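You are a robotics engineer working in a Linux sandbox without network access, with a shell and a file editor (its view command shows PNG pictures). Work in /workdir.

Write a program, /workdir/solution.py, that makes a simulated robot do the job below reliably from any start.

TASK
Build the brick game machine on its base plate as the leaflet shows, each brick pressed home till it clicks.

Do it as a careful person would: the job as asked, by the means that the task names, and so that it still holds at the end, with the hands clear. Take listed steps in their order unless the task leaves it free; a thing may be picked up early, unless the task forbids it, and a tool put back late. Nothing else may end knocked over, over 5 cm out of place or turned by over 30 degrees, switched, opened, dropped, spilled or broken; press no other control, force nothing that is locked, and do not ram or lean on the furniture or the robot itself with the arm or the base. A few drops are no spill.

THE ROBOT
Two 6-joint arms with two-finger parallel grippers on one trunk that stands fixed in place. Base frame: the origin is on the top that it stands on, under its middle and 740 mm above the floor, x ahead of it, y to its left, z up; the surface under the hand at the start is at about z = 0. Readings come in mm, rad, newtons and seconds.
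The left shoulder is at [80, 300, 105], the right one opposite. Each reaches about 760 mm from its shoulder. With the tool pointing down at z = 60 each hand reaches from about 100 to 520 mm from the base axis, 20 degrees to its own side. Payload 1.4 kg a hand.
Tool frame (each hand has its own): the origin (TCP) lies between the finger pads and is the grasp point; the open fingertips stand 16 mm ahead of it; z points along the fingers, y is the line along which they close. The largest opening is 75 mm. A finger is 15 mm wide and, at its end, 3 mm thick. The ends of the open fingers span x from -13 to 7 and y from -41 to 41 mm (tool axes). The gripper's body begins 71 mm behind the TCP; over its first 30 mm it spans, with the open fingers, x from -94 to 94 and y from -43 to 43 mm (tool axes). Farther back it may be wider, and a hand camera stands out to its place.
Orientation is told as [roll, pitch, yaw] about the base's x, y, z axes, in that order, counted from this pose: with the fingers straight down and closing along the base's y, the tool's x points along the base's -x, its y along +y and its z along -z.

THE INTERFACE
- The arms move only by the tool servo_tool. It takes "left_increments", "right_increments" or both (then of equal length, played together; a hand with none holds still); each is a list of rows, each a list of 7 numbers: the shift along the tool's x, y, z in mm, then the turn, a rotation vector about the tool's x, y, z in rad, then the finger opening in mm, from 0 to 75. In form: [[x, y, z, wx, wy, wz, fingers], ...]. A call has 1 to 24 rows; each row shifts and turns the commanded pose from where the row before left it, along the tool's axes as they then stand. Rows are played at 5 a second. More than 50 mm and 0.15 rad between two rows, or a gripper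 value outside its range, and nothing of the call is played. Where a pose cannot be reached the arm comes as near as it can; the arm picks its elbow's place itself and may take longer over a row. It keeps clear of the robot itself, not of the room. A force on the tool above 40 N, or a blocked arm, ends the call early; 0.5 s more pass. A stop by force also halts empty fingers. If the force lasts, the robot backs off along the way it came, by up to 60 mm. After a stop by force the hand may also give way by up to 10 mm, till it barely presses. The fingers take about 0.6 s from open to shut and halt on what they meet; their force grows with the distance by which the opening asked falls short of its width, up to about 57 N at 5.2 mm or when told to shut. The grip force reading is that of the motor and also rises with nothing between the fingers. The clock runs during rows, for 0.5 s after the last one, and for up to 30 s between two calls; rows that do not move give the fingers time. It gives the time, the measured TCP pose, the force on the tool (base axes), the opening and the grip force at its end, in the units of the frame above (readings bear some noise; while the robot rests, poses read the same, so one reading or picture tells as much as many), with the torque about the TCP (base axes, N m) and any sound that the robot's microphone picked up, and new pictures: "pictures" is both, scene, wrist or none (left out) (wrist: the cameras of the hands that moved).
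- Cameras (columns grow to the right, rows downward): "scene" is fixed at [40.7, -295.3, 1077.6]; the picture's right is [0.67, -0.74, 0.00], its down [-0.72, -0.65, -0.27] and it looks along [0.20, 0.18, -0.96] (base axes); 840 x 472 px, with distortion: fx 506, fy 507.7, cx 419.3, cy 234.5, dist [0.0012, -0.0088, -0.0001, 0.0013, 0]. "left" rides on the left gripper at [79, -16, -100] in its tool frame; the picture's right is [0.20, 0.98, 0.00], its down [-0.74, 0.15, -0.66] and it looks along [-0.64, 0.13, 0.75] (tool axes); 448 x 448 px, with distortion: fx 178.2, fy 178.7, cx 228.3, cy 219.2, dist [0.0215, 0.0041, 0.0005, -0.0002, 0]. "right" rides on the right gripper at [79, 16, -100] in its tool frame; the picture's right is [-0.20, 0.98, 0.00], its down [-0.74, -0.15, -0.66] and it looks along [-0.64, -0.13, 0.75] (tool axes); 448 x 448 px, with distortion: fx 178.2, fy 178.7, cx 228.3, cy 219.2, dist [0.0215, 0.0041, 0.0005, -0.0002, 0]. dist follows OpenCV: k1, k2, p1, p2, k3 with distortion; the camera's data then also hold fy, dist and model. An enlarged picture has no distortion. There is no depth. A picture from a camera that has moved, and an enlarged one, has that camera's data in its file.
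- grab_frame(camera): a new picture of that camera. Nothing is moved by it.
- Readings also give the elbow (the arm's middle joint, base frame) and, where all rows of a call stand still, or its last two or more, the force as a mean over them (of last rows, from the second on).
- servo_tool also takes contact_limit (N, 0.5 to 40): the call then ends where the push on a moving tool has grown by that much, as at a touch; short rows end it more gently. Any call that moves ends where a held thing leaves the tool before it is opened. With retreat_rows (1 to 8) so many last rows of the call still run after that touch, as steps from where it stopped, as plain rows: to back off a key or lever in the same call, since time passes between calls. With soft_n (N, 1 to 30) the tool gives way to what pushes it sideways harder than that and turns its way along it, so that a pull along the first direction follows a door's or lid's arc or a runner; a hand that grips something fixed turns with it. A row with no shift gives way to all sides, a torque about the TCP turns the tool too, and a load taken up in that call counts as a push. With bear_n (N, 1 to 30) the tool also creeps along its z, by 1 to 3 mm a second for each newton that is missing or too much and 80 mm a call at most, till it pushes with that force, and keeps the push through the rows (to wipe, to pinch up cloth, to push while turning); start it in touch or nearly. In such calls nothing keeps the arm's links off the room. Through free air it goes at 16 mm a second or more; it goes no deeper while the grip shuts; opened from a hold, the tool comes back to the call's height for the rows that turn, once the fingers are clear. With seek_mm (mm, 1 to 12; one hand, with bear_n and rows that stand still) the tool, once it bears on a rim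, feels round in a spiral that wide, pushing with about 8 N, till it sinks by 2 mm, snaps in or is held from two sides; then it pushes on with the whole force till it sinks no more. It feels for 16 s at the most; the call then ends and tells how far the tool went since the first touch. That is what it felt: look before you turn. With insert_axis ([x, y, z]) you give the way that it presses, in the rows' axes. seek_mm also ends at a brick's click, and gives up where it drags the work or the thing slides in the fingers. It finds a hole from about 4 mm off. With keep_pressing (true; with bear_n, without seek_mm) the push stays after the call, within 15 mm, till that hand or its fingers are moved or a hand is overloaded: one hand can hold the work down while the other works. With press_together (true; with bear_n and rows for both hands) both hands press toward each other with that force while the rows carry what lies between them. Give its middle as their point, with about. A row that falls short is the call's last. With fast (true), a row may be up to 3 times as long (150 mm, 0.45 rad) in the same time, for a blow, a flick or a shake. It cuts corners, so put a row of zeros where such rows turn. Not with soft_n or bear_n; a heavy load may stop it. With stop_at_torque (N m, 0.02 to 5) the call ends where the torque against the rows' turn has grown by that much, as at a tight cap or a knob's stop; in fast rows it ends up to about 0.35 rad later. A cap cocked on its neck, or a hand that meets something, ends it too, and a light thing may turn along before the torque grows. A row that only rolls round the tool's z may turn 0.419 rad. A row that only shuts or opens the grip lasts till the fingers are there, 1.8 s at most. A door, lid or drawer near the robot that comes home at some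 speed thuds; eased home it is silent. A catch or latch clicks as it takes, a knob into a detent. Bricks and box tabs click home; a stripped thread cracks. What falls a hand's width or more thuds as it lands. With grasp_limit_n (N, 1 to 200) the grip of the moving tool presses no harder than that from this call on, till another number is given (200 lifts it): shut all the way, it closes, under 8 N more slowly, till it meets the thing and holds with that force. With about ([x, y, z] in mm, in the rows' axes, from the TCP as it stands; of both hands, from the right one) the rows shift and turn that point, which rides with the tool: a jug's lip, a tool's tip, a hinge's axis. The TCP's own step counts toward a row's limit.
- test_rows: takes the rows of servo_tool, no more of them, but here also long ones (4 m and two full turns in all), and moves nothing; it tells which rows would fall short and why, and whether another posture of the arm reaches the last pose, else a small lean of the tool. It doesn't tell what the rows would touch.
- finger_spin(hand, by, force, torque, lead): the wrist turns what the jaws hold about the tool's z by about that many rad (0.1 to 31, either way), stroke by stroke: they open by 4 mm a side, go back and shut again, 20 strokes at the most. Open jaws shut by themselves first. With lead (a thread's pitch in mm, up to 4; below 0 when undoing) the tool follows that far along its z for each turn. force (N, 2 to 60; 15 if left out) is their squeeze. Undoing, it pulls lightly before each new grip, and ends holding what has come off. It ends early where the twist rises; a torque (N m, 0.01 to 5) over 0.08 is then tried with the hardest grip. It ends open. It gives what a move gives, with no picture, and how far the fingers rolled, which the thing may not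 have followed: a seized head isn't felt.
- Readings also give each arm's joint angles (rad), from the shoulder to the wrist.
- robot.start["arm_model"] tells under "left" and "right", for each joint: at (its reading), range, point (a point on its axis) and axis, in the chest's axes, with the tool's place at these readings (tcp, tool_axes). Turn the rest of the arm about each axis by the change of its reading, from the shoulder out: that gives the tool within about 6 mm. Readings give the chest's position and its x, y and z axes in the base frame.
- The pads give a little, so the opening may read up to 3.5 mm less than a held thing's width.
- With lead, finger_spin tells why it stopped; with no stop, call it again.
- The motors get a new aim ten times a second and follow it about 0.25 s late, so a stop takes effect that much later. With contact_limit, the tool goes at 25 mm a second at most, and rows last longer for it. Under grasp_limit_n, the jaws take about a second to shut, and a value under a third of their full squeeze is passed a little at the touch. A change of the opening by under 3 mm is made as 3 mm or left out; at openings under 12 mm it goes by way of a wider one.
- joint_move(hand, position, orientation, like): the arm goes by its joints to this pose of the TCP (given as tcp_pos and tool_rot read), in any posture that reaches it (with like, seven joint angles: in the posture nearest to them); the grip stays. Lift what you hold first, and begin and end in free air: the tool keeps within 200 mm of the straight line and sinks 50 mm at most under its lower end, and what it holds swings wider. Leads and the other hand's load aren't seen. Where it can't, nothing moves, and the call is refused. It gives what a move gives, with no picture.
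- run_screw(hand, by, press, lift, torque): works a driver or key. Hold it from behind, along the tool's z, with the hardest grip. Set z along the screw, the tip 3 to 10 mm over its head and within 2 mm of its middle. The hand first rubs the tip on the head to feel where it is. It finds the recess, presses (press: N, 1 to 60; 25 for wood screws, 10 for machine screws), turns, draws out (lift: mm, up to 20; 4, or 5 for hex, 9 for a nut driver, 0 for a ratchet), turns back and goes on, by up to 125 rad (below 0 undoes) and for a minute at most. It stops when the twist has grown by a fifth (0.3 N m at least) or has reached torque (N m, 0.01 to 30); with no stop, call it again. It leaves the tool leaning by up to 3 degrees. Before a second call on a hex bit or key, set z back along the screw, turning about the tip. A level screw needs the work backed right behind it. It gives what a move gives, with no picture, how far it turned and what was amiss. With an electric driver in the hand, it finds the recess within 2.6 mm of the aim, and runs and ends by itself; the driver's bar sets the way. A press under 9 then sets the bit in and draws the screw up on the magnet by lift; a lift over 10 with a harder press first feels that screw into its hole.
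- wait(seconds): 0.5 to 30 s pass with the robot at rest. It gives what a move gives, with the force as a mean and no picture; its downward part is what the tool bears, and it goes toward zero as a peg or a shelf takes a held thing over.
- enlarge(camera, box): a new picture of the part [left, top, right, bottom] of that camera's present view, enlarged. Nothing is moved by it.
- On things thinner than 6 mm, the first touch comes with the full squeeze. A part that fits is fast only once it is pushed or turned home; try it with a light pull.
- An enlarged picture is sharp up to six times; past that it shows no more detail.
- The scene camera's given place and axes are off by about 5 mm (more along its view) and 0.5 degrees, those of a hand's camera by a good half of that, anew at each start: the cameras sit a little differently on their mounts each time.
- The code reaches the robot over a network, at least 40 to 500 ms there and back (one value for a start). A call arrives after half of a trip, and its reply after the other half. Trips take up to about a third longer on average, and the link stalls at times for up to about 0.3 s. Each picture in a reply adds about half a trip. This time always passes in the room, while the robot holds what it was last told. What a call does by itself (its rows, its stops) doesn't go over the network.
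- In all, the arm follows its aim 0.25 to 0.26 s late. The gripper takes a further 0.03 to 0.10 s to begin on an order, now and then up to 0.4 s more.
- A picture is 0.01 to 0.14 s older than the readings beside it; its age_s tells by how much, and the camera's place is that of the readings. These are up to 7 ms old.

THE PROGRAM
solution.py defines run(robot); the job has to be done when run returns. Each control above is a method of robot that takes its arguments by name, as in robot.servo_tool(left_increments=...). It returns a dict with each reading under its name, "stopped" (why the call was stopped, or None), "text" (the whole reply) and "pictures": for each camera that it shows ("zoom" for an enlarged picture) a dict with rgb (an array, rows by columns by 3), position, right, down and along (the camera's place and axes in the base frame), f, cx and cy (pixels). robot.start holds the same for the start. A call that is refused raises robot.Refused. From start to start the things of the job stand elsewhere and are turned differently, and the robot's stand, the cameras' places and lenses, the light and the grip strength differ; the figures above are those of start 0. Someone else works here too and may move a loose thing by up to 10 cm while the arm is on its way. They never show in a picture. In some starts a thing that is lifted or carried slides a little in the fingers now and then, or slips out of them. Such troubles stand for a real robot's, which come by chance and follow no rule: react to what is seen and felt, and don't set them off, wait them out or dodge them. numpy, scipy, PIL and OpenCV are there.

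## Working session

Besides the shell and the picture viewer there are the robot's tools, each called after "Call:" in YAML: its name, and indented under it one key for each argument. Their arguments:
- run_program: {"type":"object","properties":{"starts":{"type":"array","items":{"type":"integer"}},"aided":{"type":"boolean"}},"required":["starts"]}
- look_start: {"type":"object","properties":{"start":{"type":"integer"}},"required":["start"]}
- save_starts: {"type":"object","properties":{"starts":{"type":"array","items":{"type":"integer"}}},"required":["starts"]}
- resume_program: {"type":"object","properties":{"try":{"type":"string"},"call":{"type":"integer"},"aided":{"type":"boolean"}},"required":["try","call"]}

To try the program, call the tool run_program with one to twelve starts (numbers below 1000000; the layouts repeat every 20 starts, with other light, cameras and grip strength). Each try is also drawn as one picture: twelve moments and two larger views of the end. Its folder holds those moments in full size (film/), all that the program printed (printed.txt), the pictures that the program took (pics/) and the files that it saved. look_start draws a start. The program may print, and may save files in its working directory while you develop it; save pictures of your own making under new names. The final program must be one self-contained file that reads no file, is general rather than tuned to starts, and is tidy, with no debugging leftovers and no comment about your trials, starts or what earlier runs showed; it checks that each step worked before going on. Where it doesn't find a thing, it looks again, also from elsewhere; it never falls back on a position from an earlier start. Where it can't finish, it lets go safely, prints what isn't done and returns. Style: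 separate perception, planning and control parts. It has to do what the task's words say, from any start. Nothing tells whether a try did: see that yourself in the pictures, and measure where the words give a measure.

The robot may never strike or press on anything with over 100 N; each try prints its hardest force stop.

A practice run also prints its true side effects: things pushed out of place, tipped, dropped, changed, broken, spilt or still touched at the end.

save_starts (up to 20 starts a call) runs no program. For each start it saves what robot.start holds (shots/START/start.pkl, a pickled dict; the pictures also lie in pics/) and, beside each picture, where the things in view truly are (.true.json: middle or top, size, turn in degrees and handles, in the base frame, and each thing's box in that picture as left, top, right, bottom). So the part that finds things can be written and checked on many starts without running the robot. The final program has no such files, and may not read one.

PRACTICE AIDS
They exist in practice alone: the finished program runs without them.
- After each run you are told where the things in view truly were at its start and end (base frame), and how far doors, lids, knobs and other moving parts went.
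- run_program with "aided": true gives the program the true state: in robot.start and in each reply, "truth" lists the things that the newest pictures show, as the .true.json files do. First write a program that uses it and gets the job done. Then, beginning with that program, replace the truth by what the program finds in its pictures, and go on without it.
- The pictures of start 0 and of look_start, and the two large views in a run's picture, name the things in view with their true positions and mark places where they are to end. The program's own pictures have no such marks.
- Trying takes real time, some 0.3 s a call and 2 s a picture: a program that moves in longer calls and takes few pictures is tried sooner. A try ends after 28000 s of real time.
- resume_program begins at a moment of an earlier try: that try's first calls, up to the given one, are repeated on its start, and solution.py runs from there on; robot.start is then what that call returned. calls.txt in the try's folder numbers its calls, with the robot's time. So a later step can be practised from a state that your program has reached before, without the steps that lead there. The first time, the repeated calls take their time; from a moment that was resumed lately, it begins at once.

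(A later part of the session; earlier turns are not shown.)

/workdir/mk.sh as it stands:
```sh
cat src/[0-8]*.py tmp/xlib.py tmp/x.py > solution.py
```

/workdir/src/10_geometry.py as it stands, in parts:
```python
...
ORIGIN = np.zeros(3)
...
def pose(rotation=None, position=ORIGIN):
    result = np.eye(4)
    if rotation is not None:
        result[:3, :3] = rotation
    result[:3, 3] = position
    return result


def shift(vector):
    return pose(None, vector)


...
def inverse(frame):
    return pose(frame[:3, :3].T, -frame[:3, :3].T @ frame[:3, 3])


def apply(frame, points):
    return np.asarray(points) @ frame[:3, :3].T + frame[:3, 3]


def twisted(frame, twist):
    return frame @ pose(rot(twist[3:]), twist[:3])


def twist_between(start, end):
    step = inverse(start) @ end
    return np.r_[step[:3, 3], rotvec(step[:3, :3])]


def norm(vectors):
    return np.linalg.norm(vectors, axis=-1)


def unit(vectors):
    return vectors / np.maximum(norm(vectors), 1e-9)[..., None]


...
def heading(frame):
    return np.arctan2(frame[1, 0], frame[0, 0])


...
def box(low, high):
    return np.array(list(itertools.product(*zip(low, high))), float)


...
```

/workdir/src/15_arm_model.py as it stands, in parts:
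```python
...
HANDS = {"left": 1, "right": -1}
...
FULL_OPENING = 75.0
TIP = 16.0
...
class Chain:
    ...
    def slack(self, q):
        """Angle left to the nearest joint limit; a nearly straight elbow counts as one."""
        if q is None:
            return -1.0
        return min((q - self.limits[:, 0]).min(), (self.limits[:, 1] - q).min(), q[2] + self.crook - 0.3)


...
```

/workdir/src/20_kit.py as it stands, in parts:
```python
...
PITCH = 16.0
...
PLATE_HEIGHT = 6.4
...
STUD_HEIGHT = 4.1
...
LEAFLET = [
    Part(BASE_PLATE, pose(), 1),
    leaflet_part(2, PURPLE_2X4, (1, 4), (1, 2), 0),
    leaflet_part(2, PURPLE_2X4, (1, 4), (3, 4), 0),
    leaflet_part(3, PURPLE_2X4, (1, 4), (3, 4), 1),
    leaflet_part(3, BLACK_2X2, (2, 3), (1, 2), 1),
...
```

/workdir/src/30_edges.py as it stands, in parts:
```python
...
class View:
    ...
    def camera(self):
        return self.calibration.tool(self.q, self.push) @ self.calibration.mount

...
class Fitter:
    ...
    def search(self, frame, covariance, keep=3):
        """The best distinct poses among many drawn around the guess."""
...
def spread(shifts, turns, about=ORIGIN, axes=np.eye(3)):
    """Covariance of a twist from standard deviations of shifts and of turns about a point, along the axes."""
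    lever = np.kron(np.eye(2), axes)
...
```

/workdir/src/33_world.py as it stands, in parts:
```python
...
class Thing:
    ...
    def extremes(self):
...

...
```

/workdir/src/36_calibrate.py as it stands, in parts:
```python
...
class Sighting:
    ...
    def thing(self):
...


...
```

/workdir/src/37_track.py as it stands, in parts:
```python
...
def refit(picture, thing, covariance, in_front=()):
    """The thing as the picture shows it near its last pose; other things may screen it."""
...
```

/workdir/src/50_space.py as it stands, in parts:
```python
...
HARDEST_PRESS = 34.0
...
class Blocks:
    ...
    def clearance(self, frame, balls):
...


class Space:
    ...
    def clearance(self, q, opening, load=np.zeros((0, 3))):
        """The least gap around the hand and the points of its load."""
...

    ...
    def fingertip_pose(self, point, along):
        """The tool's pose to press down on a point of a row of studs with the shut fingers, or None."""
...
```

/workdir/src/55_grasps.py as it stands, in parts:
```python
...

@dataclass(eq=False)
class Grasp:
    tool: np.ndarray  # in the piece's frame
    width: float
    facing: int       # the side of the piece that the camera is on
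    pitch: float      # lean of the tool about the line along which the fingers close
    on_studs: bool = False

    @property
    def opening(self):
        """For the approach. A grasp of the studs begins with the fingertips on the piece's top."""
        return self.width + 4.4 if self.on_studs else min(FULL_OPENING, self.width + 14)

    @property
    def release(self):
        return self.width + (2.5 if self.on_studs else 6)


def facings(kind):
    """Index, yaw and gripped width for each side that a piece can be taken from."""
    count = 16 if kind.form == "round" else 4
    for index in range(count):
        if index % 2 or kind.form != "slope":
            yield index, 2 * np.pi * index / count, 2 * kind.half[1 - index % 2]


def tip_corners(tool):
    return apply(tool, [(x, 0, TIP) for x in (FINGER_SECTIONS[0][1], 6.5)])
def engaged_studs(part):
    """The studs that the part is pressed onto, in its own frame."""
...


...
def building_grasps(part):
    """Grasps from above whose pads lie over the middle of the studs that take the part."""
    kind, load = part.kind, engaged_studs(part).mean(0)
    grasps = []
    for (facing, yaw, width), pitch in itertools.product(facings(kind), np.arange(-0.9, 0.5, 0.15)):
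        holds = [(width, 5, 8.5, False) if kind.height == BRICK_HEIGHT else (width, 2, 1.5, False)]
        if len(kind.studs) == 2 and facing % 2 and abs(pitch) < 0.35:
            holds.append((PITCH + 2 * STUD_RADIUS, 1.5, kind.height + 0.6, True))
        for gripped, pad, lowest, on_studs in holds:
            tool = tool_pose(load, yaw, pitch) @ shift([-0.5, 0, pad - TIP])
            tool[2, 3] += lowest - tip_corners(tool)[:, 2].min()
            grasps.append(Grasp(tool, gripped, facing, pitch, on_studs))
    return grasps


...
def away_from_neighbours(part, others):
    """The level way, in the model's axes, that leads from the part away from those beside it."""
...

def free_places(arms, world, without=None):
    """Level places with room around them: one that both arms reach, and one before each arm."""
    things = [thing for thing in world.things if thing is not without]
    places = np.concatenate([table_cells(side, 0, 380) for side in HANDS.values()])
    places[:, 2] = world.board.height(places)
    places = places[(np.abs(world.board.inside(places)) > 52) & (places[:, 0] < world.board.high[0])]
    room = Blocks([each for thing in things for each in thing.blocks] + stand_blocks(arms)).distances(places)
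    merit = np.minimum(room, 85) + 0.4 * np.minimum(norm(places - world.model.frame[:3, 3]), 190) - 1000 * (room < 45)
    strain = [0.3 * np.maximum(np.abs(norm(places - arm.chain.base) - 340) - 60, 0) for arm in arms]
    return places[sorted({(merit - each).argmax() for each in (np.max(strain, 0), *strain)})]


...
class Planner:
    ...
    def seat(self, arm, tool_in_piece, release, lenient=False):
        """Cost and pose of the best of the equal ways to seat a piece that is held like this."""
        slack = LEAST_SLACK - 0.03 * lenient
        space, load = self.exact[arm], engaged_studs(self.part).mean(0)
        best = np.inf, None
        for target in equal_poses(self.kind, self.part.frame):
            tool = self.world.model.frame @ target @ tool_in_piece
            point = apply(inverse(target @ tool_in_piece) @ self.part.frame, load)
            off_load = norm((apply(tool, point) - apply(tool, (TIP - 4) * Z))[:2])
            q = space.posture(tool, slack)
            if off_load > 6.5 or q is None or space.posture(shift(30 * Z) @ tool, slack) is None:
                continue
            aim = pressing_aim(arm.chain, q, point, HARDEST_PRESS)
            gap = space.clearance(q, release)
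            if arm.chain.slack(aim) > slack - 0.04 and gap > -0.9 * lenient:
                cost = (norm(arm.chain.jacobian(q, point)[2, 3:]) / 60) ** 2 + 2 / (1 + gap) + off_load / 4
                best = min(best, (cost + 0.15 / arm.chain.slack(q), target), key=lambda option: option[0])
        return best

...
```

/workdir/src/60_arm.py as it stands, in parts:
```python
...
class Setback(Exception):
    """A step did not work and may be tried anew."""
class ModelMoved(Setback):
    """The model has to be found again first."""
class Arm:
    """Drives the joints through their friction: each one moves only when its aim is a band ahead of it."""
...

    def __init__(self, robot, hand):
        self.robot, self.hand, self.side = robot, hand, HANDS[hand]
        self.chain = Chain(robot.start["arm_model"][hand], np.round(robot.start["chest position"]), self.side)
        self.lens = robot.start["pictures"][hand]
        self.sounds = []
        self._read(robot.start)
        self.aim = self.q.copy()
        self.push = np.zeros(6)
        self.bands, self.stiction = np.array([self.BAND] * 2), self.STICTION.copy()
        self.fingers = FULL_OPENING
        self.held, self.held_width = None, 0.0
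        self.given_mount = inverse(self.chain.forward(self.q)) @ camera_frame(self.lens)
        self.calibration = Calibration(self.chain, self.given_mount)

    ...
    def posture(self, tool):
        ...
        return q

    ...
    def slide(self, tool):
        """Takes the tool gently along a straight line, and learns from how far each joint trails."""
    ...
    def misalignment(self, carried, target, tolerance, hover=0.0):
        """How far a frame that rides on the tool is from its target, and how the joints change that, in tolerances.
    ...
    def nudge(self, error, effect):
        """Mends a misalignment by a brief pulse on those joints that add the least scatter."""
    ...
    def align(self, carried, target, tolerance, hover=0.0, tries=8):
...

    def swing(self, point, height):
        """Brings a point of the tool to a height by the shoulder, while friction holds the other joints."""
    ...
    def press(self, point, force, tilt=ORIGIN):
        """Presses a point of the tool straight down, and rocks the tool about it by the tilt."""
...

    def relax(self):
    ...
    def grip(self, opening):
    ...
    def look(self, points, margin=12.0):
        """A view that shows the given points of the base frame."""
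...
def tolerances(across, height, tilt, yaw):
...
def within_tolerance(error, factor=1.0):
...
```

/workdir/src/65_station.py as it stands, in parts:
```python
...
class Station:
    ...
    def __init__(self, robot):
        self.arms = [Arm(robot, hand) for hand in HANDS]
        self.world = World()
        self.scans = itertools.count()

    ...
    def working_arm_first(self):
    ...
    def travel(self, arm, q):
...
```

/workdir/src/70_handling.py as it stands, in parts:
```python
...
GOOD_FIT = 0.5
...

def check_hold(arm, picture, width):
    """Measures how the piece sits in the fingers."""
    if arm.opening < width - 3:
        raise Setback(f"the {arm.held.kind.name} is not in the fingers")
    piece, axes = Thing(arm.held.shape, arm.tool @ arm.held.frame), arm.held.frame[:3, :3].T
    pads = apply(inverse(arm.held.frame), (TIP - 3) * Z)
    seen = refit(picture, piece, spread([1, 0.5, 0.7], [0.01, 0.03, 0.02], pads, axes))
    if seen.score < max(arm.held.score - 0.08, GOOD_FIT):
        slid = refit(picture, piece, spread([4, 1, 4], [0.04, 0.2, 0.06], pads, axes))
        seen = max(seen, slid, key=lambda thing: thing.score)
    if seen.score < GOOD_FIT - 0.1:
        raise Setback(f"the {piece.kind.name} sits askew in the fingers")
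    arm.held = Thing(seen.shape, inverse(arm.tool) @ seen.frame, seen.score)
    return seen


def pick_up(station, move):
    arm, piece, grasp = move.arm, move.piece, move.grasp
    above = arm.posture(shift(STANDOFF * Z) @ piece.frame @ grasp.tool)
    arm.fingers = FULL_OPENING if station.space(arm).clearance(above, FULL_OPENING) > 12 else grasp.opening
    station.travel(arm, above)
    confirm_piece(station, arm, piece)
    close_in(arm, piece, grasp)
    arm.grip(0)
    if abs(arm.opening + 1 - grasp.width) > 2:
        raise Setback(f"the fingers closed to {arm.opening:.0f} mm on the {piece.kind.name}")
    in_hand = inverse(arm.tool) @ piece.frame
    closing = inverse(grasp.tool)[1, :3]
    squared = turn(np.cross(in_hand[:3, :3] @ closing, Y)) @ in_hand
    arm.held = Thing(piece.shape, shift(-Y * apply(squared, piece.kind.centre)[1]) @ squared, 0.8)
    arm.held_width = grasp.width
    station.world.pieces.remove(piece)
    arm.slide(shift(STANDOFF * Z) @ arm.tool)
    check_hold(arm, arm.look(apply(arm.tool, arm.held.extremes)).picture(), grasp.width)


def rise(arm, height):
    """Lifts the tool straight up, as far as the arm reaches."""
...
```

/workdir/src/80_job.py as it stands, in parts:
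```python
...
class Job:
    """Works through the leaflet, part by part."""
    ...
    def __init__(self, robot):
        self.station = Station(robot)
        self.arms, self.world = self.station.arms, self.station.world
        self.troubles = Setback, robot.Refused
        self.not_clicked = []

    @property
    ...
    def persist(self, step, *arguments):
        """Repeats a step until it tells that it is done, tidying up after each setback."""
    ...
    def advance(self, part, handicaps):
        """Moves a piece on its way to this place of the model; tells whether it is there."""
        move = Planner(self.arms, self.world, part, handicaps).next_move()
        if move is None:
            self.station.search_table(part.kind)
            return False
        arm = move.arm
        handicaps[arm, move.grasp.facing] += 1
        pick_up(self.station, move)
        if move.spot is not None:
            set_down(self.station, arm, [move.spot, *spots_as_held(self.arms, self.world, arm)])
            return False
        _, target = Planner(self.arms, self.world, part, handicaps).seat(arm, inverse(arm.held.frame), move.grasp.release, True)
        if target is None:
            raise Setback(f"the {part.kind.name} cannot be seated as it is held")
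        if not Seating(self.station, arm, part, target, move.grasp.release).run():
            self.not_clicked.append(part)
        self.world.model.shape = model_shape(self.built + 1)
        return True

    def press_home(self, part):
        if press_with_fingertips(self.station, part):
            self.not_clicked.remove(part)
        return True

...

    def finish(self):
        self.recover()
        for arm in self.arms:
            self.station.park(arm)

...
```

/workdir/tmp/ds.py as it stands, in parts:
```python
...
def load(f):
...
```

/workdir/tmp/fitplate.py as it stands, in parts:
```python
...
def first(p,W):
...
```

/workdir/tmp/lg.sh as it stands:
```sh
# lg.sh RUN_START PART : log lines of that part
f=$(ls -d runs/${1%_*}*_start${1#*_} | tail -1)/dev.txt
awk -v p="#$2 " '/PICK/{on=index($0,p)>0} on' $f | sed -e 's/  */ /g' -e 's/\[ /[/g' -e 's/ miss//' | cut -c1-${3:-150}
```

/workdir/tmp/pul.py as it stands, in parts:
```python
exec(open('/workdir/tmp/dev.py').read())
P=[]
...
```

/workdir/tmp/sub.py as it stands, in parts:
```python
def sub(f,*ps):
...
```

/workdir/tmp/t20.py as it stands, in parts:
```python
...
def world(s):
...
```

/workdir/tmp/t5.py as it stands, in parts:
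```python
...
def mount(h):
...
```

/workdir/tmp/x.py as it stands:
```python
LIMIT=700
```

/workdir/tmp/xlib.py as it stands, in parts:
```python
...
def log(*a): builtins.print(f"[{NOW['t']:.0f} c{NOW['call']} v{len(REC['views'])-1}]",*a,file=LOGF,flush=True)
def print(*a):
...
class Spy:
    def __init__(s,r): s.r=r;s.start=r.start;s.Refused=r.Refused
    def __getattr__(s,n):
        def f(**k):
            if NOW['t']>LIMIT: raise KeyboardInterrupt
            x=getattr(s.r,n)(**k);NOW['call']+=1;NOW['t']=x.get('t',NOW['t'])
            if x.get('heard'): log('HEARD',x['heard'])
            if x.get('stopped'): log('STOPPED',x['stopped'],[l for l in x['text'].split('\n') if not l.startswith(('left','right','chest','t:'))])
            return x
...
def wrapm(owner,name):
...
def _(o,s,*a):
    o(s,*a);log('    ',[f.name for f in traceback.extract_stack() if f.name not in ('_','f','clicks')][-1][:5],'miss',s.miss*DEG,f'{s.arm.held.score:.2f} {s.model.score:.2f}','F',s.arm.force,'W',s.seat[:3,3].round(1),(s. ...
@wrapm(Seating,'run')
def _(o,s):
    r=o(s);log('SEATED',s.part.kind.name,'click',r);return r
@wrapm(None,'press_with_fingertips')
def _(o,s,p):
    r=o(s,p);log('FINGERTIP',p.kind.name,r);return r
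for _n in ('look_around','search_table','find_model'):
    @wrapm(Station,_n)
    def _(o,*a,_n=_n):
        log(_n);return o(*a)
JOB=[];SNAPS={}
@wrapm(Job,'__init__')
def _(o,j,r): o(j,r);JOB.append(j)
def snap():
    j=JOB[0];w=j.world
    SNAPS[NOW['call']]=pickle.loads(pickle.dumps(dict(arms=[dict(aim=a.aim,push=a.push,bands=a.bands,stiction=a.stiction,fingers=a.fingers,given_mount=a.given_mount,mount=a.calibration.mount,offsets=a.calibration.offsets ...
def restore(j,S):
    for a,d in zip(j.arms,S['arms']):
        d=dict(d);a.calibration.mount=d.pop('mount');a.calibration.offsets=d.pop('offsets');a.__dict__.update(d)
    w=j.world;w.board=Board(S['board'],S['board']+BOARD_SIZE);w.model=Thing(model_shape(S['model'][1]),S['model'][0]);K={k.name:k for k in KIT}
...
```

```bash
cd /workdir && sh tmp/lg.sh 026_102 4 200 | sed -e 's/ F \[[^]]*\]//' -e 's/^\[[0-9]* c[0-9]* //' | cut -c1-88 | head -48
```

```text
v85] PICK #4 black 2x2 brick [332. -10. 18.] y82 t1 s0.89 right cost 1.9 facing 3 pitch 
v86] found ['black 2x2 brick [333. -9. 20.] y82 t0 s0.92']
v88] grasp err [1.64 0.13 1.53 -0.37 0.23 -0.47] pulses 4 s0.76
v89] held 30.7 0.71 [0.3 -1.17 2.01 -0.27 0.15 -0.37]
v90] appro [-0.9 7.78 27.55 0.73 0.21 -0.63] 0.57 0.72 W [325.7 -113.9 33.9] [-0.1 -0.4]
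v91] hover [0.25 4.96 6.81 0.12 0.03 0.54] 0.70 0.63 W [325.3 -113. 34.3] [-0.1 -0.3]
v92] hover [0.96 0.15 7.26 -0.57 -0.49 0.11] 0.67 0.65 W [326.1 -113.6 34.3] [-0.1 -0.2]
v93] hover [0.4 -0.47 7.29 -0.72 -0.39 -0.38] 0.67 0.65 W [325.9 -113.5 34.3] [-0.1 -0.2
v94] run [0.09 1.62 4.6 0.49 -0.01 -0.02] 0.61 0.65 W [325.9 -114.1 34.3] [-0. -0.3]
v95] hover [0.95 0.75 10.18 -0.5 -0.68 -0.72] 0.62 0.65 W [326.1 -113.8 34.3] [-0.1 -0.2
v96] hover [0.07 -0.87 6.56 -0.78 -0.01 0.02] 0.65 0.65 W [326.3 -113.9 34.2] [-0.1 -0.3
v97] hover [-0.06 -1.04 6.27 -0.8 -0.07 0.8 ] 0.69 0.66 W [326.7 -114.3 34.2] [0. -0.2]
v98] hover [-0.09 -0.12 6.15 -0.6 -0.23 0.25] 0.69 0.66 W [327.3 -113.5 34.4] [-0.1 0.1]
v99] run [-0.34 1.54 4.46 0.36 0.11 0.46] 0.61 0.64 W [327.4 -113.5 34.4] [-0. 0.1]
v100] hover [0.31 -0.34 9.43 -0.98 -0.61 0.41] 0.65 0.65 W [327.6 -113.7 34.3] [-0.1 0.1
v101] hover [0.5 -0.87 9. -1.18 -0.56 -0.46] 0.68 0.65 W [327.3 -113.5 34.3] [-0.2 -0.1]
v102] run [0.03 1.86 4.83 0.46 0.37 -1.1 ] 0.63 0.65 W [327.3 -113.4 34.3] [-0.2 -0. ]
v103] hover [0.22 -0.38 6.83 -0.64 -0.29 -0.56] 0.68 0.65 W [327. -113.4 34.2] [-0.2 -0.
v104] run [-0.1 0.38 3.89 -0.08 0.05 -0.4 ] 0.65 0.65 W [327. -113.6 34.3] [-0.2 -0.1]
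v105] push [-0.06 1.58 4.6 0.48 0.31 -0.59] 0.60 0.65 W [326.5 -113.4 33.7] [-0.1 -0.2]
v106] push [0.09 1.75 4.74 0.51 0.08 -0.96] 0.65 0.65 W [326.2 -112.9 33.4] [-0. -0.2]
v107] hover [0.87 0.65 10.58 -0.36 -0.62 -0.95] 0.61 0.66 W [327.1 -113.3 34.3] [-0.2 -0
v108] hover [0.45 -1.25 7.62 -1.13 -0.4 0.5 ] 0.67 0.65 W [327.1 -113.8 34.2] [-0.1 -0.2
v109] hover [0.93 -1.23 7.48 -1.12 -0.62 -0.17] 0.66 0.66 W [328.1 -113.8 34.5] [-0.1 0.
v110] hover [0.48 -0.51 7.44 -0.91 -0.38 -0.27] 0.67 0.64 W [328.2 -113.3 34.5] [-0.1 0.
v111] hover [0.43 -0.24 7.4 -0.82 -0.39 0.39] 0.69 0.65 W [328. -113. 34.5] [-0.2 0.1]
v112] run [0.18 2.21 4.82 0.38 0.15 0.05] 0.62 0.65 W [327.7 -112.6 34.4] [-0.1 0. ]
v113] hover [0.77 0.81 9.69 -0.61 -0.41 -0.19] 0.60 0.66 W [328. -113. 34.5] [-0.1 0.1]
v114] hover [0.5 0.18 9.61 -0.48 -0.4 0. ] 0.63 0.66 W [326.5 -113. 34. ] [-0.1 -0.3]
v115] hover [-0.01 -1.24 6.1 -1.02 -0.25 -0.19] 0.69 0.66 W [326.5 -113. 34.2] [-0.1 -0.
v116] hover [0.78 -0.77 9.2 -1.32 -0.67 -0.17] 0.68 0.66 W [328.2 -113.5 33.9] [-0.1 0. 
v117] hover [0.25 -0.31 8.4 -0.99 -0.48 0.63] 0.66 0.65 W [328.5 -113.5 34.4] [-0.1 0.1]
v118] run [-0.13 1.9 4.67 0.29 -0.12 1.1 ] 0.63 0.65 W [328.6 -113.6 34.3] [-0. 0.]
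v119] hover [0.46 -0.54 9.37 -1.22 -0.61 0.69] 0.70 0.66 W [328.4 -113.7 34.2] [-0.1 0.1
v120] run [-0.12 1.92 4.65 0.35 -0.11 1.09] 0.63 0.66 W [328.7 -113.8 34.3] [-0. 0.1]
v121] hover [0.15 -0.08 6.8 -0.76 -0.37 0.72] 0.68 0.66 W [328.3 -113.5 34. ] [-0.1 0.1]
v122] run [-0.15 1.86 4.6 0.31 -0.14 1.1 ] 0.62 0.66 W [328.5 -113.6 34.3] [0. 0.]
v123] hover [0.38 -0.36 8.61 -1.02 -0.56 0.66] 0.68 0.66 W [328.6 -113.7 34.2] [-0.1 0.1
v124] run [-0.13 1.92 4.66 0.32 -0.14 1.09] 0.63 0.65 W [328.4 -113.8 34.2] [0. 0.1]
v125] hover [0.74 0.89 10.23 -0.62 -0.7 0.32] 0.60 0.67 W [328.5 -113.6 34.2] [-0.1 0.1]
v126] hover [0.99 -1.21 6.51 -0.91 -0.41 0.51] 0.67 0.65 W [327.3 -113.9 34.3] [-0.1 -0.
v127] hover [0.13 1.77 7.05 0.14 -0.24 0.71] 0.62 0.67 W [328.1 -113.1 34.5] [-0.3 0. ]
v128] hover [0.63 -1.32 6.47 -0.95 -0.49 -0.27] 0.68 0.66 W [327.3 -114.1 34.2] [-0.1 -0
v129] hover [0.14 -0.13 6.29 -0.83 -0.34 -0.01] 0.70 0.66 W [328.4 -113.6 34.4] [-0.1 0.
v130] run [-0.2 0.21 3.62 -0.48 -0.07 -0.02] 0.68 0.65 W [328.7 -113.7 34.3] [-0.1 0. ]
v131] push [-0.1 1.6 4.44 0.16 -0.11 0.36] 0.61 0.65 W [328.3 -113.9 33.7] [0.1 -0.1]
v132] push [-0.05 1.9 4.62 0.34 -0.23 0.39] 0.61 0.65 W [327.9 -114.3 33.2] [0.2 -0.3]
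v133] hover [0.3 -0.17 7.54 -0.87 -0.46 -0.05] 0.64 0.66 W [328.7 -113.6 34. ] [-0.1 0.1
```

```bash
cd /workdir && python3 tmp/show.py 102:130 102:132 102:132r
```

```text
(no output)
```

View /workdir/tmp/a.png

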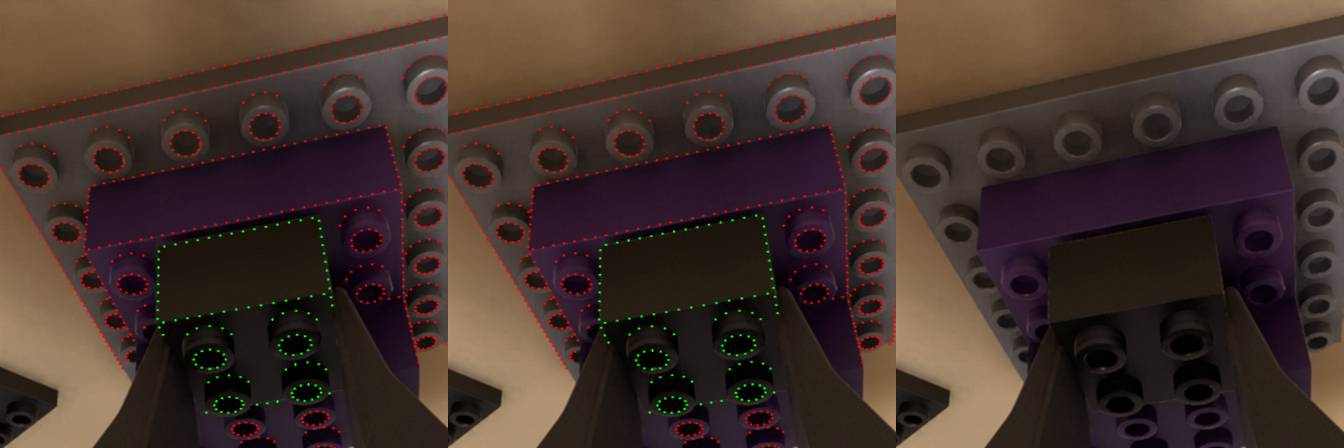

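```bash
cd /workdir && cat > src/75_seating.py <<'EOF'


# =============================================================================
# Control: pressing a piece home
# =============================================================================

class Seating:
    """Brings the held piece over its studs by sight, sets it on them and presses till it clicks."""

    HOVER = 3.2
    TRIAL_OFFSETS = [(0, 0)] * 4 + [(0.6, 0), (-0.6, 0), (0, 0.5), (0, -0.5), (0, 0), (1.1, 0), (-1.1, 0), (0, 0)]

    def __init__(self, station, arm, part, target):
        self.station, self.arm, self.part, self.target = station, arm, part, target
        self.model = station.world.model
        self.studs = apply(inverse(target) @ part.frame, engaged_studs(part))
        self.ranging = Ranging(arm.calibration.mount[:3, 3])
        self.miss = None     # the twist from the seat to the piece, as last seen
        self.level = np.inf  # the seat's height while the model stands on the board
        self.clings = False
        reach = part.kind.half[0]
        self.tolerance = tolerances(0.4, 2.2, 0.45 / max(reach, 25), 0.1 if part.kind.form == "round" else 0.3 / reach)

    @property
    def seat(self):
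        return self.model.frame @ self.target

    def observe(self, widely=False):
        """Measures piece and model in one picture."""
        arm, kind, reach = self.arm, self.part.kind, 100 if widely else 22
        near_seat = apply(self.target, box([*-kind.half - reach, -reach], [*kind.half + reach, 0]))
        near_seat = apply(self.model.frame, np.clip(near_seat, self.model.shape.extremes.min(0), self.model.shape.extremes.max(0)))
        picture = arm.look(np.r_[apply(arm.tool, arm.held.extremes), near_seat], 14 if widely else 4).picture()
        piece = check_hold(arm, picture)
        arm.held.frame = self.ranging.steadied(arm.held)
        seen = refit_model(picture, self.model, self.target[:3, 3], widely, [piece])
        if seen.score < GOOD_FIT and not widely:
            return self.observe(True)
        if seen.score < GOOD_FIT:
            raise ModelMoved("the model is not where it was")
        self.model.frame, self.model.score = seen.frame, seen.score
        self.miss = twist_between(self.seat, arm.tool @ arm.held.frame)
        self.clings |= self.seat[2, 3] > self.level + 2.5 and self.miss[2] < STUD_HEIGHT

    def engaged(self):
        return self.clings or self.miss[2] < (STUD_HEIGHT - 1.1 if norm(self.miss[:2]) < 0.9 else 2.0)

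    def home(self):
        return self.miss[2] < 1.5

    def approach(self):
        """Comes down a little away from the pieces that stand beside the seat."""
        arm, aside = self.arm, 5.0 * away_from_neighbours(self.part, self.model.shape.parts)

        def waiting(height):
            return self.model.frame @ shift(aside + height * Z) @ self.target

        self.station.travel(arm, arm.posture(waiting(30) @ inverse(arm.held.frame)))
        self.observe(True)
        if aside.any() or norm(self.miss[:2]) > 10:
            arm.align(arm.held.frame, waiting(30), tolerances(2, 5, 0.03, 0.03))
        arm.slide(waiting(STUD_HEIGHT + self.HOVER + 1) @ inverse(arm.held.frame))

    def land(self, offset):
        """Nudges the piece over its studs and lowers it onto them."""
        arm = self.arm
        for leniency in np.geomspace(1, 2.5, 12):
            self.observe()
            self.level = min(self.level, self.seat[2, 3] + 0.5)
            landing = shift(offset + STUD_HEIGHT * Z) @ self.seat
            error, effect = arm.misalignment(arm.held.frame, landing, self.tolerance, self.HOVER)
            if within_tolerance(error, leniency) or self.engaged():
                break
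            arm.nudge(error, effect)
        arm.swing(arm.held.frame[:3, 3], min(self.seat[2, 3], self.level + 1) + min(self.miss[2], STUD_HEIGHT) - 1.2)
        self.observe()

    def clicks(self, force, tilt=ORIGIN, watch=True):
        """Presses over the middle of the studs; tells whether that made the piece click home."""
        arm, heard = self.arm, len(self.arm.sounds)
        arm.press(apply(arm.held.frame, self.studs.mean(0)), force, tilt)
        if watch or arm.sounds[heard:]:
            self.observe()
        return self.engaged() and "click" in arm.sounds[heard:]

    def push(self, extra):
        """Presses harder step by step while the studs go in, then rocks the piece level."""
        arm, usual, heard = self.arm, 5 + 2.4 * len(self.studs), len(self.arm.sounds)
        for force in [5, *np.arange(usual % 5 + 7, HARDEST_PRESS, 5), HARDEST_PRESS]:
            was_home = self.home()
            if self.clicks(force, watch=force > usual - 6) or "pop" in arm.sounds[heard:]:
                return
            if was_home or force > usual + (12 if self.engaged() else extra) or norm(arm.force) > 33:
                break
        for _ in range(3 * self.engaged()):
            tilt = self.seat[:3, :2] @ self.miss[3:5]
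            if self.clicks(min(force, 27), -unit(tilt) * min(norm(tilt) + 0.003, 0.014)) or "pop" in arm.sounds[heard:]:
                return

    def feel_distance(self):
        """A piece that did not go on rests on the studs' tops, which tells how far from the camera it is."""
        lowest = apply(twisted(pose(), self.miss), self.studs)[:, 2].min()
        self.ranging.lower_by(0.85 * np.clip(lowest - STUD_HEIGHT, -1, 1), self.arm.tool[2, :3])

    def let_go(self):
        arm, space = self.arm, self.station.space(self.arm)
        openings = [min(arm.held_width + play, FULL_OPENING) for play in (16, 12, 9, 6)]
        arm.held = None
        arm.grip(next((opening for opening in openings if space.clearance(arm.q, opening) > 1), openings[-1]))
        arm.swing(TIP * Z, apply(arm.tool, TIP * Z)[2] + 7)
        rise(arm, 23)

    def run(self):
        """Leaves the piece on its studs with the hand above it; tells whether its click was the last sound."""
        arm = self.arm
        self.approach()
        for attempt, offset in enumerate(self.TRIAL_OFFSETS):
            self.land(unit(arm.tool[:3, :2].T * [1, 1, 0]).T @ offset)
            if self.engaged() or norm(self.miss[:2]) < 1.2 + norm(offset):
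                heard = len(arm.sounds) - self.home()
                self.push(2 * attempt)
                arm.relax()
                if self.engaged():
                    self.let_go()
                    return arm.sounds[heard:][-1:] == ["click"]
                self.feel_distance()
            foot = arm.held.frame[:3, 3]
            arm.swing(foot, apply(arm.tool, foot)[2] + self.HOVER + 0.5)
        raise Setback(f"the {self.part.kind.name} does not go onto its studs")


def press_with_fingertips(station, spot):
    """Presses on a spot of the model with the shut fingers, harder step by step until there is a sound."""
    model = station.world.model
    options = [(arm, station.space(arm).fingertip_pose(apply(model.frame, spot.top), heading(model.frame @ spot.part.frame)))
               for arm in station.working_arm_first()]
    arm, tool = next(((arm, tool) for arm, tool in options if tool is not None), (None, None))
    if arm is None:
        return
    tool, tip = inverse(model.frame) @ tool, shift(apply(inverse(tool) @ model.frame, spot.top))
    arm.fingers = 30
    station.travel(arm, arm.posture(model.frame @ shift(20 * Z) @ tool))
    seen = refit_model(arm.look(model.extremes).picture(), model, spot.top, True)
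    if seen.score < GOOD_FIT:
        raise ModelMoved("the model is not where it was")
    model.frame = seen.frame
    arm.grip(0)
    arm.slide(model.frame @ shift(6 * Z) @ tool)
    arm.align(tip, model.frame @ tool @ tip, tolerances(1.0, 2.5, 0.06, 0.06), 4.0)
    heard = len(arm.sounds)
    arm.swing(tip[:3, 3], apply(model.frame, spot.top)[2] - 0.8)
    for force in spot.forces:
        if not arm.sounds[heard:] and norm(arm.force) < 34:
            arm.press(tip[:3, 3], force)
    arm.relax()
    arm.swing(tip[:3, 3], apply(model.frame, spot.top)[2] + 5)
    rise(arm, 18)
EOF
cat >> src/37_track.py <<'EOF'


def refit_model(picture, model, about, widely, in_front=()):
    """The model near its last pose. A wide search also tries it a stud aside, as rows of studs look alike."""
    covariance = spread(1.5, [0.005, 0.005, 0.012], about)
    seen = refit(picture, model, covariance * (12 if widely else 1), in_front)
    while widely:
        others = [refit(picture, Thing(model.shape, seen.frame @ shift(PITCH * way)), covariance / 9, in_front)
                  for way in (X, Y, -X, -Y)]
        best = max(others, key=lambda thing: thing.score)
        if best.score < seen.score + 0.02:
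            break
        seen = best
    return seen


class Ranging:
    """A held piece's distance from the camera. One picture shows it poorly, so it is averaged, or felt."""

    def __init__(self, eye):
        self.eye, self.sights, self.felt = eye, [], None

    @property
    def distance(self):
        return self.felt or np.mean(norm(self.sights))

    def steadied(self, held):
        """The newly seen pose, slid along the line of sight. A piece that has slipped is measured afresh."""
        sight = held.centre - self.eye
        if self.sights and norm(np.cross(unit(sight), self.sights[0])) > 1.5:
            self.sights, self.felt = [], None
        self.sights.append(sight)
        return shift(unit(sight) * self.distance - sight) @ held.frame

    def lower_by(self, height, up):
        self.felt = self.distance - height / (unit(self.sights[-1]) @ up)
EOF
cat > tmp/e.py <<'EOF'
import sys;sys.path.insert(0,'/workdir/tmp')
from sub import sub
sub('src/70_handling.py','def check_hold(arm, picture, width):','def check_hold(arm, picture):','if arm.opening < width - 3:','if arm.opening < arm.held_width - 3:','.picture(), grasp.width)','.picture())')
sub('src/60_arm.py','def __init__(self, robot, hand):','def __init__(self, robot, hand, sounds):','self.sounds = []','self.sounds = sounds')
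sub('src/65_station.py','        self.arms = [Arm(robot, hand) for hand in HANDS]','        self.sounds = []\n        self.arms = [Arm(robot, hand, self.sounds) for hand in HANDS]')
sub('src/55_grasps.py','np.arange(-0.9, 0.5, 0.15)','np.arange(-0.75, 0.5, 0.15)',
'''                best = min(best, (cost + 0.15 / arm.chain.slack(q), target), key=lambda option: option[0])''',
'''                flat_view = max(0, 0.55 - unit(arm.calibration.mount[:3, 3] - point) @ tool[2, :3])
                best = min(best, (cost + 0.15 / arm.chain.slack(q) + 30 * flat_view, target), key=lambda option: option[0])''',
'''def free_places(''','''@dataclass(eq=False)
class PressingSpot:
    part: Part
    top: np.ndarray  # in the model's frame
    forces: np.ndarray


def pressing_spots(parts):
    """Where fingertips can press the parts home, the newest first. What juts out takes only a light touch."""
    def filled(point):
        return any(part.kind.solid.distance(apply(inverse(part.frame), point)) < 0.5 for part in parts)

    for part in parts[:0:-1]:
        studs = engaged_studs(part)
        foot = apply(part.frame, studs[0])
        if all(filled(foot - depth * Z) for depth in np.arange(1, foot[2], PLATE_HEIGHT)):
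            groups = [studs] + [studs[studs[:, 0] * way > 0] for way in (-1, 1)]
            forces = np.arange(4, min(14 + 3.5 * len(studs), HARDEST_PRESS + 1), 5)
        else:
            groups, forces = studs[:, None], np.arange(3, 10, 1.5)
        for group in groups:
            top = apply(part.frame, group.mean(0) + (part.kind.height + STUD_HEIGHT) * Z)
            if not filled(top):
                yield PressingSpot(part, top, forces)


def free_places(''')
sub('src/80_job.py',
'''        if not Seating(self.station, arm, part, target, move.grasp.release).run():
            self.not_clicked.append(part)
''','''        clicked = Seating(self.station, arm, part, target).run()
        self.loose = max(self.loose + 1 + self.news(), int(not clicked))
''',
('    def press_home(self, part):','    def finish('),'''    def news(self):
        """By how many the loose joints have grown, going by the sounds since this was last asked."""
        sounds = self.station.sounds
        growth = sounds.count("pop") - sounds.count("click")
        sounds.clear()
        return growth

    def press_home(self, spots):
        """Presses on one spot after the other while a click is still owed."""
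        while self.loose > 0 and spots:
            press_with_fingertips(self.station, spots.pop(0))
            self.loose += self.news()
        return True

    def build(self):
        self.persist(self.prepare)
        for part in LEAFLET[self.built:]:
            self.persist(self.advance, part, collections.Counter())
            self.persist(self.press_home, list(pressing_spots(self.world.model.shape.parts))[:5])
            if self.loose > 0:
                self.not_clicked.append(part)
            self.loose = 0
            print(f"Step {part.step}: the {part.kind.name} is on")

''',
'''        self.not_clicked = []
''','''        self.loose = 0  # joints that have yet to click
        self.not_clicked = []
''')
sub('tmp/xlib.py',
"            if x.get('heard'): log('HEARD',x['heard'])","            if x.get('heard'): log('HEARD',x['heard'],'|',[f.name for f in traceback.extract_stack() if f.name not in ('_','f','play')][-2:])\n            elif 'heard' in x['text']: log('LOSTSOUND',n,x['text'][-200:])",
("@wrapm(None,'press_with_fingertips')","for _n in"),"""@wrapm(None,'press_with_fingertips')
def _(o,s,p):
    n=len(s.sounds);o(s,p);log('FINGERTIP',p.part.kind.name,p.top.round(),'click' in s.sounds[n:])
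@wrapm(Arm,'press')
def _(o,a,p,f,*t):
    o(a,p,f,*t);a.asked=f
    if not a.held: log('     tip',f,'F',a.force,apply(inverse(JOB[0].world.model.frame)@a.tool,p).round(1))
@wrapm(Seating,'let_go')
def _(o,s):
    s.observe();o(s)
    if DEVLOOK: s.arm.look(s.model.extremes)
@wrapm(Job,'prepare')
def _(o,j):
    if RESUME is None: return o(j)
    R=pickle.load(open(f'/workdir/runs/{RESUME[0]}/rec.pkl','rb'));restore(j,R['snaps'][RESUME[1]]);NOW['call']=RESUME[1];return True
""",
"if f.name not in ('_','f','clicks')][-1][:5],'miss'","if f.name not in ('_','f','clicks')][-1][:5],getattr(s.arm,'asked',0),'miss'",
"    o(s,*a);log('    ',","    o(s,*a);log('    ',",
"(s.model.frame[2,:2]*57).round(1))\n","(s.model.frame[2,:2]*57).round(1),f'd{norm(s.ranging.sights[-1])-s.ranging.distance:.1f}');s.arm.asked=0\n",
"    def __init__(s,r): s.r=r;s.start=r.start;","    def __init__(s,r):\n        s.r=r;s.start=dict(r.start)\n        if RESUME: s.start['pictures']=pickle.load(open(f'/workdir/runs/{RESUME[0]}/rec.pkl','rb'))['start']['pictures']\n        ")
EOF
python3 tmp/e.py; printf 'LIMIT=2200;RESUME=None;DEVLOOK=False\n' > tmp/x.py
cat > tmp/sm.py <<'EOF'
import sys,glob,re
# compact story of each try: #part L/R (>relay) number=looks while landing, p=press look, C=click, X=pop, F=fingertip
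for f in sorted(sum((glob.glob(f'/workdir/runs/{a}*/dev.txt') for a in sys.argv[1:]),[])):
    o=f.split('/')[-2][:3]+'_'+f.split('start')[-1][:-8]+':'
    for l in open(f):
        if not l.startswith('['):continue
        t=l.split()[0][1:]
        if 'PICK' in l: o+=' '+re.search(r'#\d+',l)[0][1:]+('L' if ' left ' in l else 'R')+('' if l.strip().endswith('None') else '>')
        elif 'HEARD' in l: o+=l.split('HEARD ')[1].split('|')[0].strip().replace('click','C').replace('pop','X').replace(', ','')
        elif 'LOSTSOUND' in l:o+='?!'
        elif ' land ' in l and 'miss' in l:o+='~'
        elif ' push ' in l and 'miss' in l:o+='p'
        elif 'FINGERTIP' in l:o+='F' if 'True' in l else 'f!'
        elif 'PRINT' in l and 'Step' not in l and 'is not built' not in l:o+='{'+t+' '+l.split('PRINT ')[1].strip().replace('Setback: ','').replace('the ','')[-40:]+'}'
        elif l.strip().endswith(('look_around','search_table','find_model')):o+='('+l.split()[-1][:4]+')'
    o=re.sub('~+',lambda m:str(len(m[0])),o)
    o=re.sub(r' (\d+[LR])\dp{0,2}Cp(?= |$)',' .',o);o=re.sub(r'\. (?=\.)','.',o)
    print(o,'T',t)
EOF
sh mk.sh; cat > tmp/t.py <<'EOF'
exec(open('/workdir/tmp/dev.py').read())
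for n in (3,6,10,12,14,16,18):
    print(n-1,[(LEAFLET.index(s.part),s.top.round().tolist(),s.forces[-1]) for s in pressing_spots(LEAFLET[:n])][:9])
print(engaged_studs(LEAFLET[9]))
EOF
python3 tmp/t.py | sed 's/np.float64//g; s/\.0//g'; cat tmp/t20.py
```

```text
2 [(2, [0, 16, 30], (34)), (2, [-16, 16, 30], (34)), (2, [16, 16, 30], (34)), (1, [0, -16, 30], (34)), (1, [-16, -16, 30], (34)), (1, [16, -16, 30], (34))]
5 [(5, [-24, -16, 49], (19)), (5, [-24, -24, 49], (19)), (5, [-24, -8, 49], (19)), (4, [0, -16, 49], (24)), (4, [-8, -16, 49], (24)), (4, [8, -16, 49], (24)), (3, [0, 16, 49], (34)), (3, [-16, 16, 49], (34)), (3, [16, 16, 49], (34))]
9 [(9, [0, 0, 87], (34)), (9, [-16, 0, 87], (34)), (9, [16, 0, 87], (34)), (8, [16, -16, 68], (34)), (7, [-16, -16, 68], (34))]
11 [(11, [-0, -24, 74], (24)), (11, [-16, -24, 74], (24)), (11, [16, -24, 74], (24)), (10, [0, 24, 87], (24)), (10, [-16, 24, 87], (24)), (10, [16, 24, 87], (24)), (9, [0, 0, 87], (34)), (9, [-16, 0, 87], (34)), (9, [16, 0, 87], (34))]
13 [(13, [-24, -40, 94], (9)), (12, [8, -40, 81], (9)), (12, [24, -40, 81], (9)), (11, [-0, -24, 74], (24)), (11, [-16, -24, 74], (24)), (11, [16, -24, 74], (24)), (10, [0, 24, 87], (24)), (10, [-16, 24, 87], (24)), (10, [16, 24, 87], (24))]
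15 [(15, [0, 8, 126], (24)), (15, [-16, 8, 126], (24)), (15, [16, 8, 126], (24)), (13, [-24, -40, 94], (9)), (12, [8, -40, 81], (9)), (12, [24, -40, 81], (9)), (11, [-0, -24, 74], (24)), (11, [-16, -24, 74], (24)), (11, [16, -24, 74], (24))]
17 [(17, [0, 16, 132], (34)), (17, [-16, 16, 132], (34)), (17, [16, 16, 132], (34)), (13, [-24, -40, 94], (9)), (12, [8, -40, 81], (9)), (12, [24, -40, 81], (9)), (11, [-0, -24, 74], (24)), (11, [-16, -24, 74], (24)), (11, [16, -24, 74], (24))]
[[ -8.  -8.   0.]
 [-24.  -8.   0.]
 [ -8.   8.   0.]
 [-24.   8.   0.]
 [ 24.  -8.   0.]
 [  8.  -8.   0.]
 [ 24.   8.   0.]
 [  8.   8.   0.]]
exec(open('/workdir/tmp/ds.py').read())
from multiprocessing import Pool
def world(s):
    T=[dict(t,k=SHORT[t['name']]) for t in truth(s)];b=[t for t in T if t['k']=='BASE'][0]
    # board from which pieces stand on it
    best=max(((x,y) for x in range(160,240,3) for y in np.arange(-440,-360,5)+b['centre'][1]),key=lambda c:sum((min(0,d) if t['foot_top_z'][0]>7 else -abs(d+5)*.3 if 3<t['tilt']<50 else min(0,-d-10)) for t in T if t['k']!='BRD' for d in [Board(np.array(c),np.array(c)+BOARD_SIZE).inside(np.array(t['centre']))]))
    w=World(Board(np.array(best),np.array(best)+BOARD_SIZE),Thing(model_shape(1),pose(rot(Z*np.radians(b['yaw'])),[*b['centre'][:2],9])))
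    for t in T:
        if t['k'] in('BASE','BRD'):continue
        sh=piece_shape(KINDS[t['k']]);c=np.array(t['centre']);R=turn(Z*np.radians(t['yaw']+(90 if t['k']=='SLO' or t['k']=='RED' else 0)))
        if t['tilt']>50:R=R@turn(X*np.pi/2*(1 if s%2 else -1))
        elif t['tilt']>3:R=turn(np.array([-Y,X,Y,-X])[np.r_[c[:2]-w.board.low,w.board.high-c[:2]].argmin()]*np.radians(t['tilt']))@R
        w.pieces.append(Thing(sh,shift(c)@R@shift(-sh.centre)))
    return w
def one(s):
    class R: start=pickle.load(open(f'/workdir/shots/{s}/start.pkl','rb'))
    arms=[Arm(R,h) for h in HANDS];w=world(s);t0=time.time();w.model.frame=best_heading(arms,w);o=f'{s} y{np.degrees(heading(w.model.frame))+90:.0f} {time.time()-t0:.0f}s '
    for n,part in enumerate(LEAFLET[1:],1):
        w.model.shape=model_shape(n)
        if not any(p.kind is part.kind for p in w.pieces):continue
        for i in range(4):
            m=Planner(arms,w,part,collections.Counter()).next_move()
            if m is None:o+=f'!!{NAME[part.kind]}{n}';break
            if m.spot is None:w.pieces.remove(m.piece);o+=f'{m.arm.hand[0]}{m.cost:.0f}';break
            o+=m.arm.hand[0].upper()+'>';m.piece.frame=m.spot
        o+=' '
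    return o+f'{time.time()-t0:.0f}s'
if __name__=='__main__':print(*Pool(2).map(one,[int(a) for a in sys.argv[1:]] or range(20),1),sep='\n')
```

```bash
cd /workdir
(python3 tmp/t20.py > tmp/t20.out 2>&1 &)
```

```text
(no output)
```

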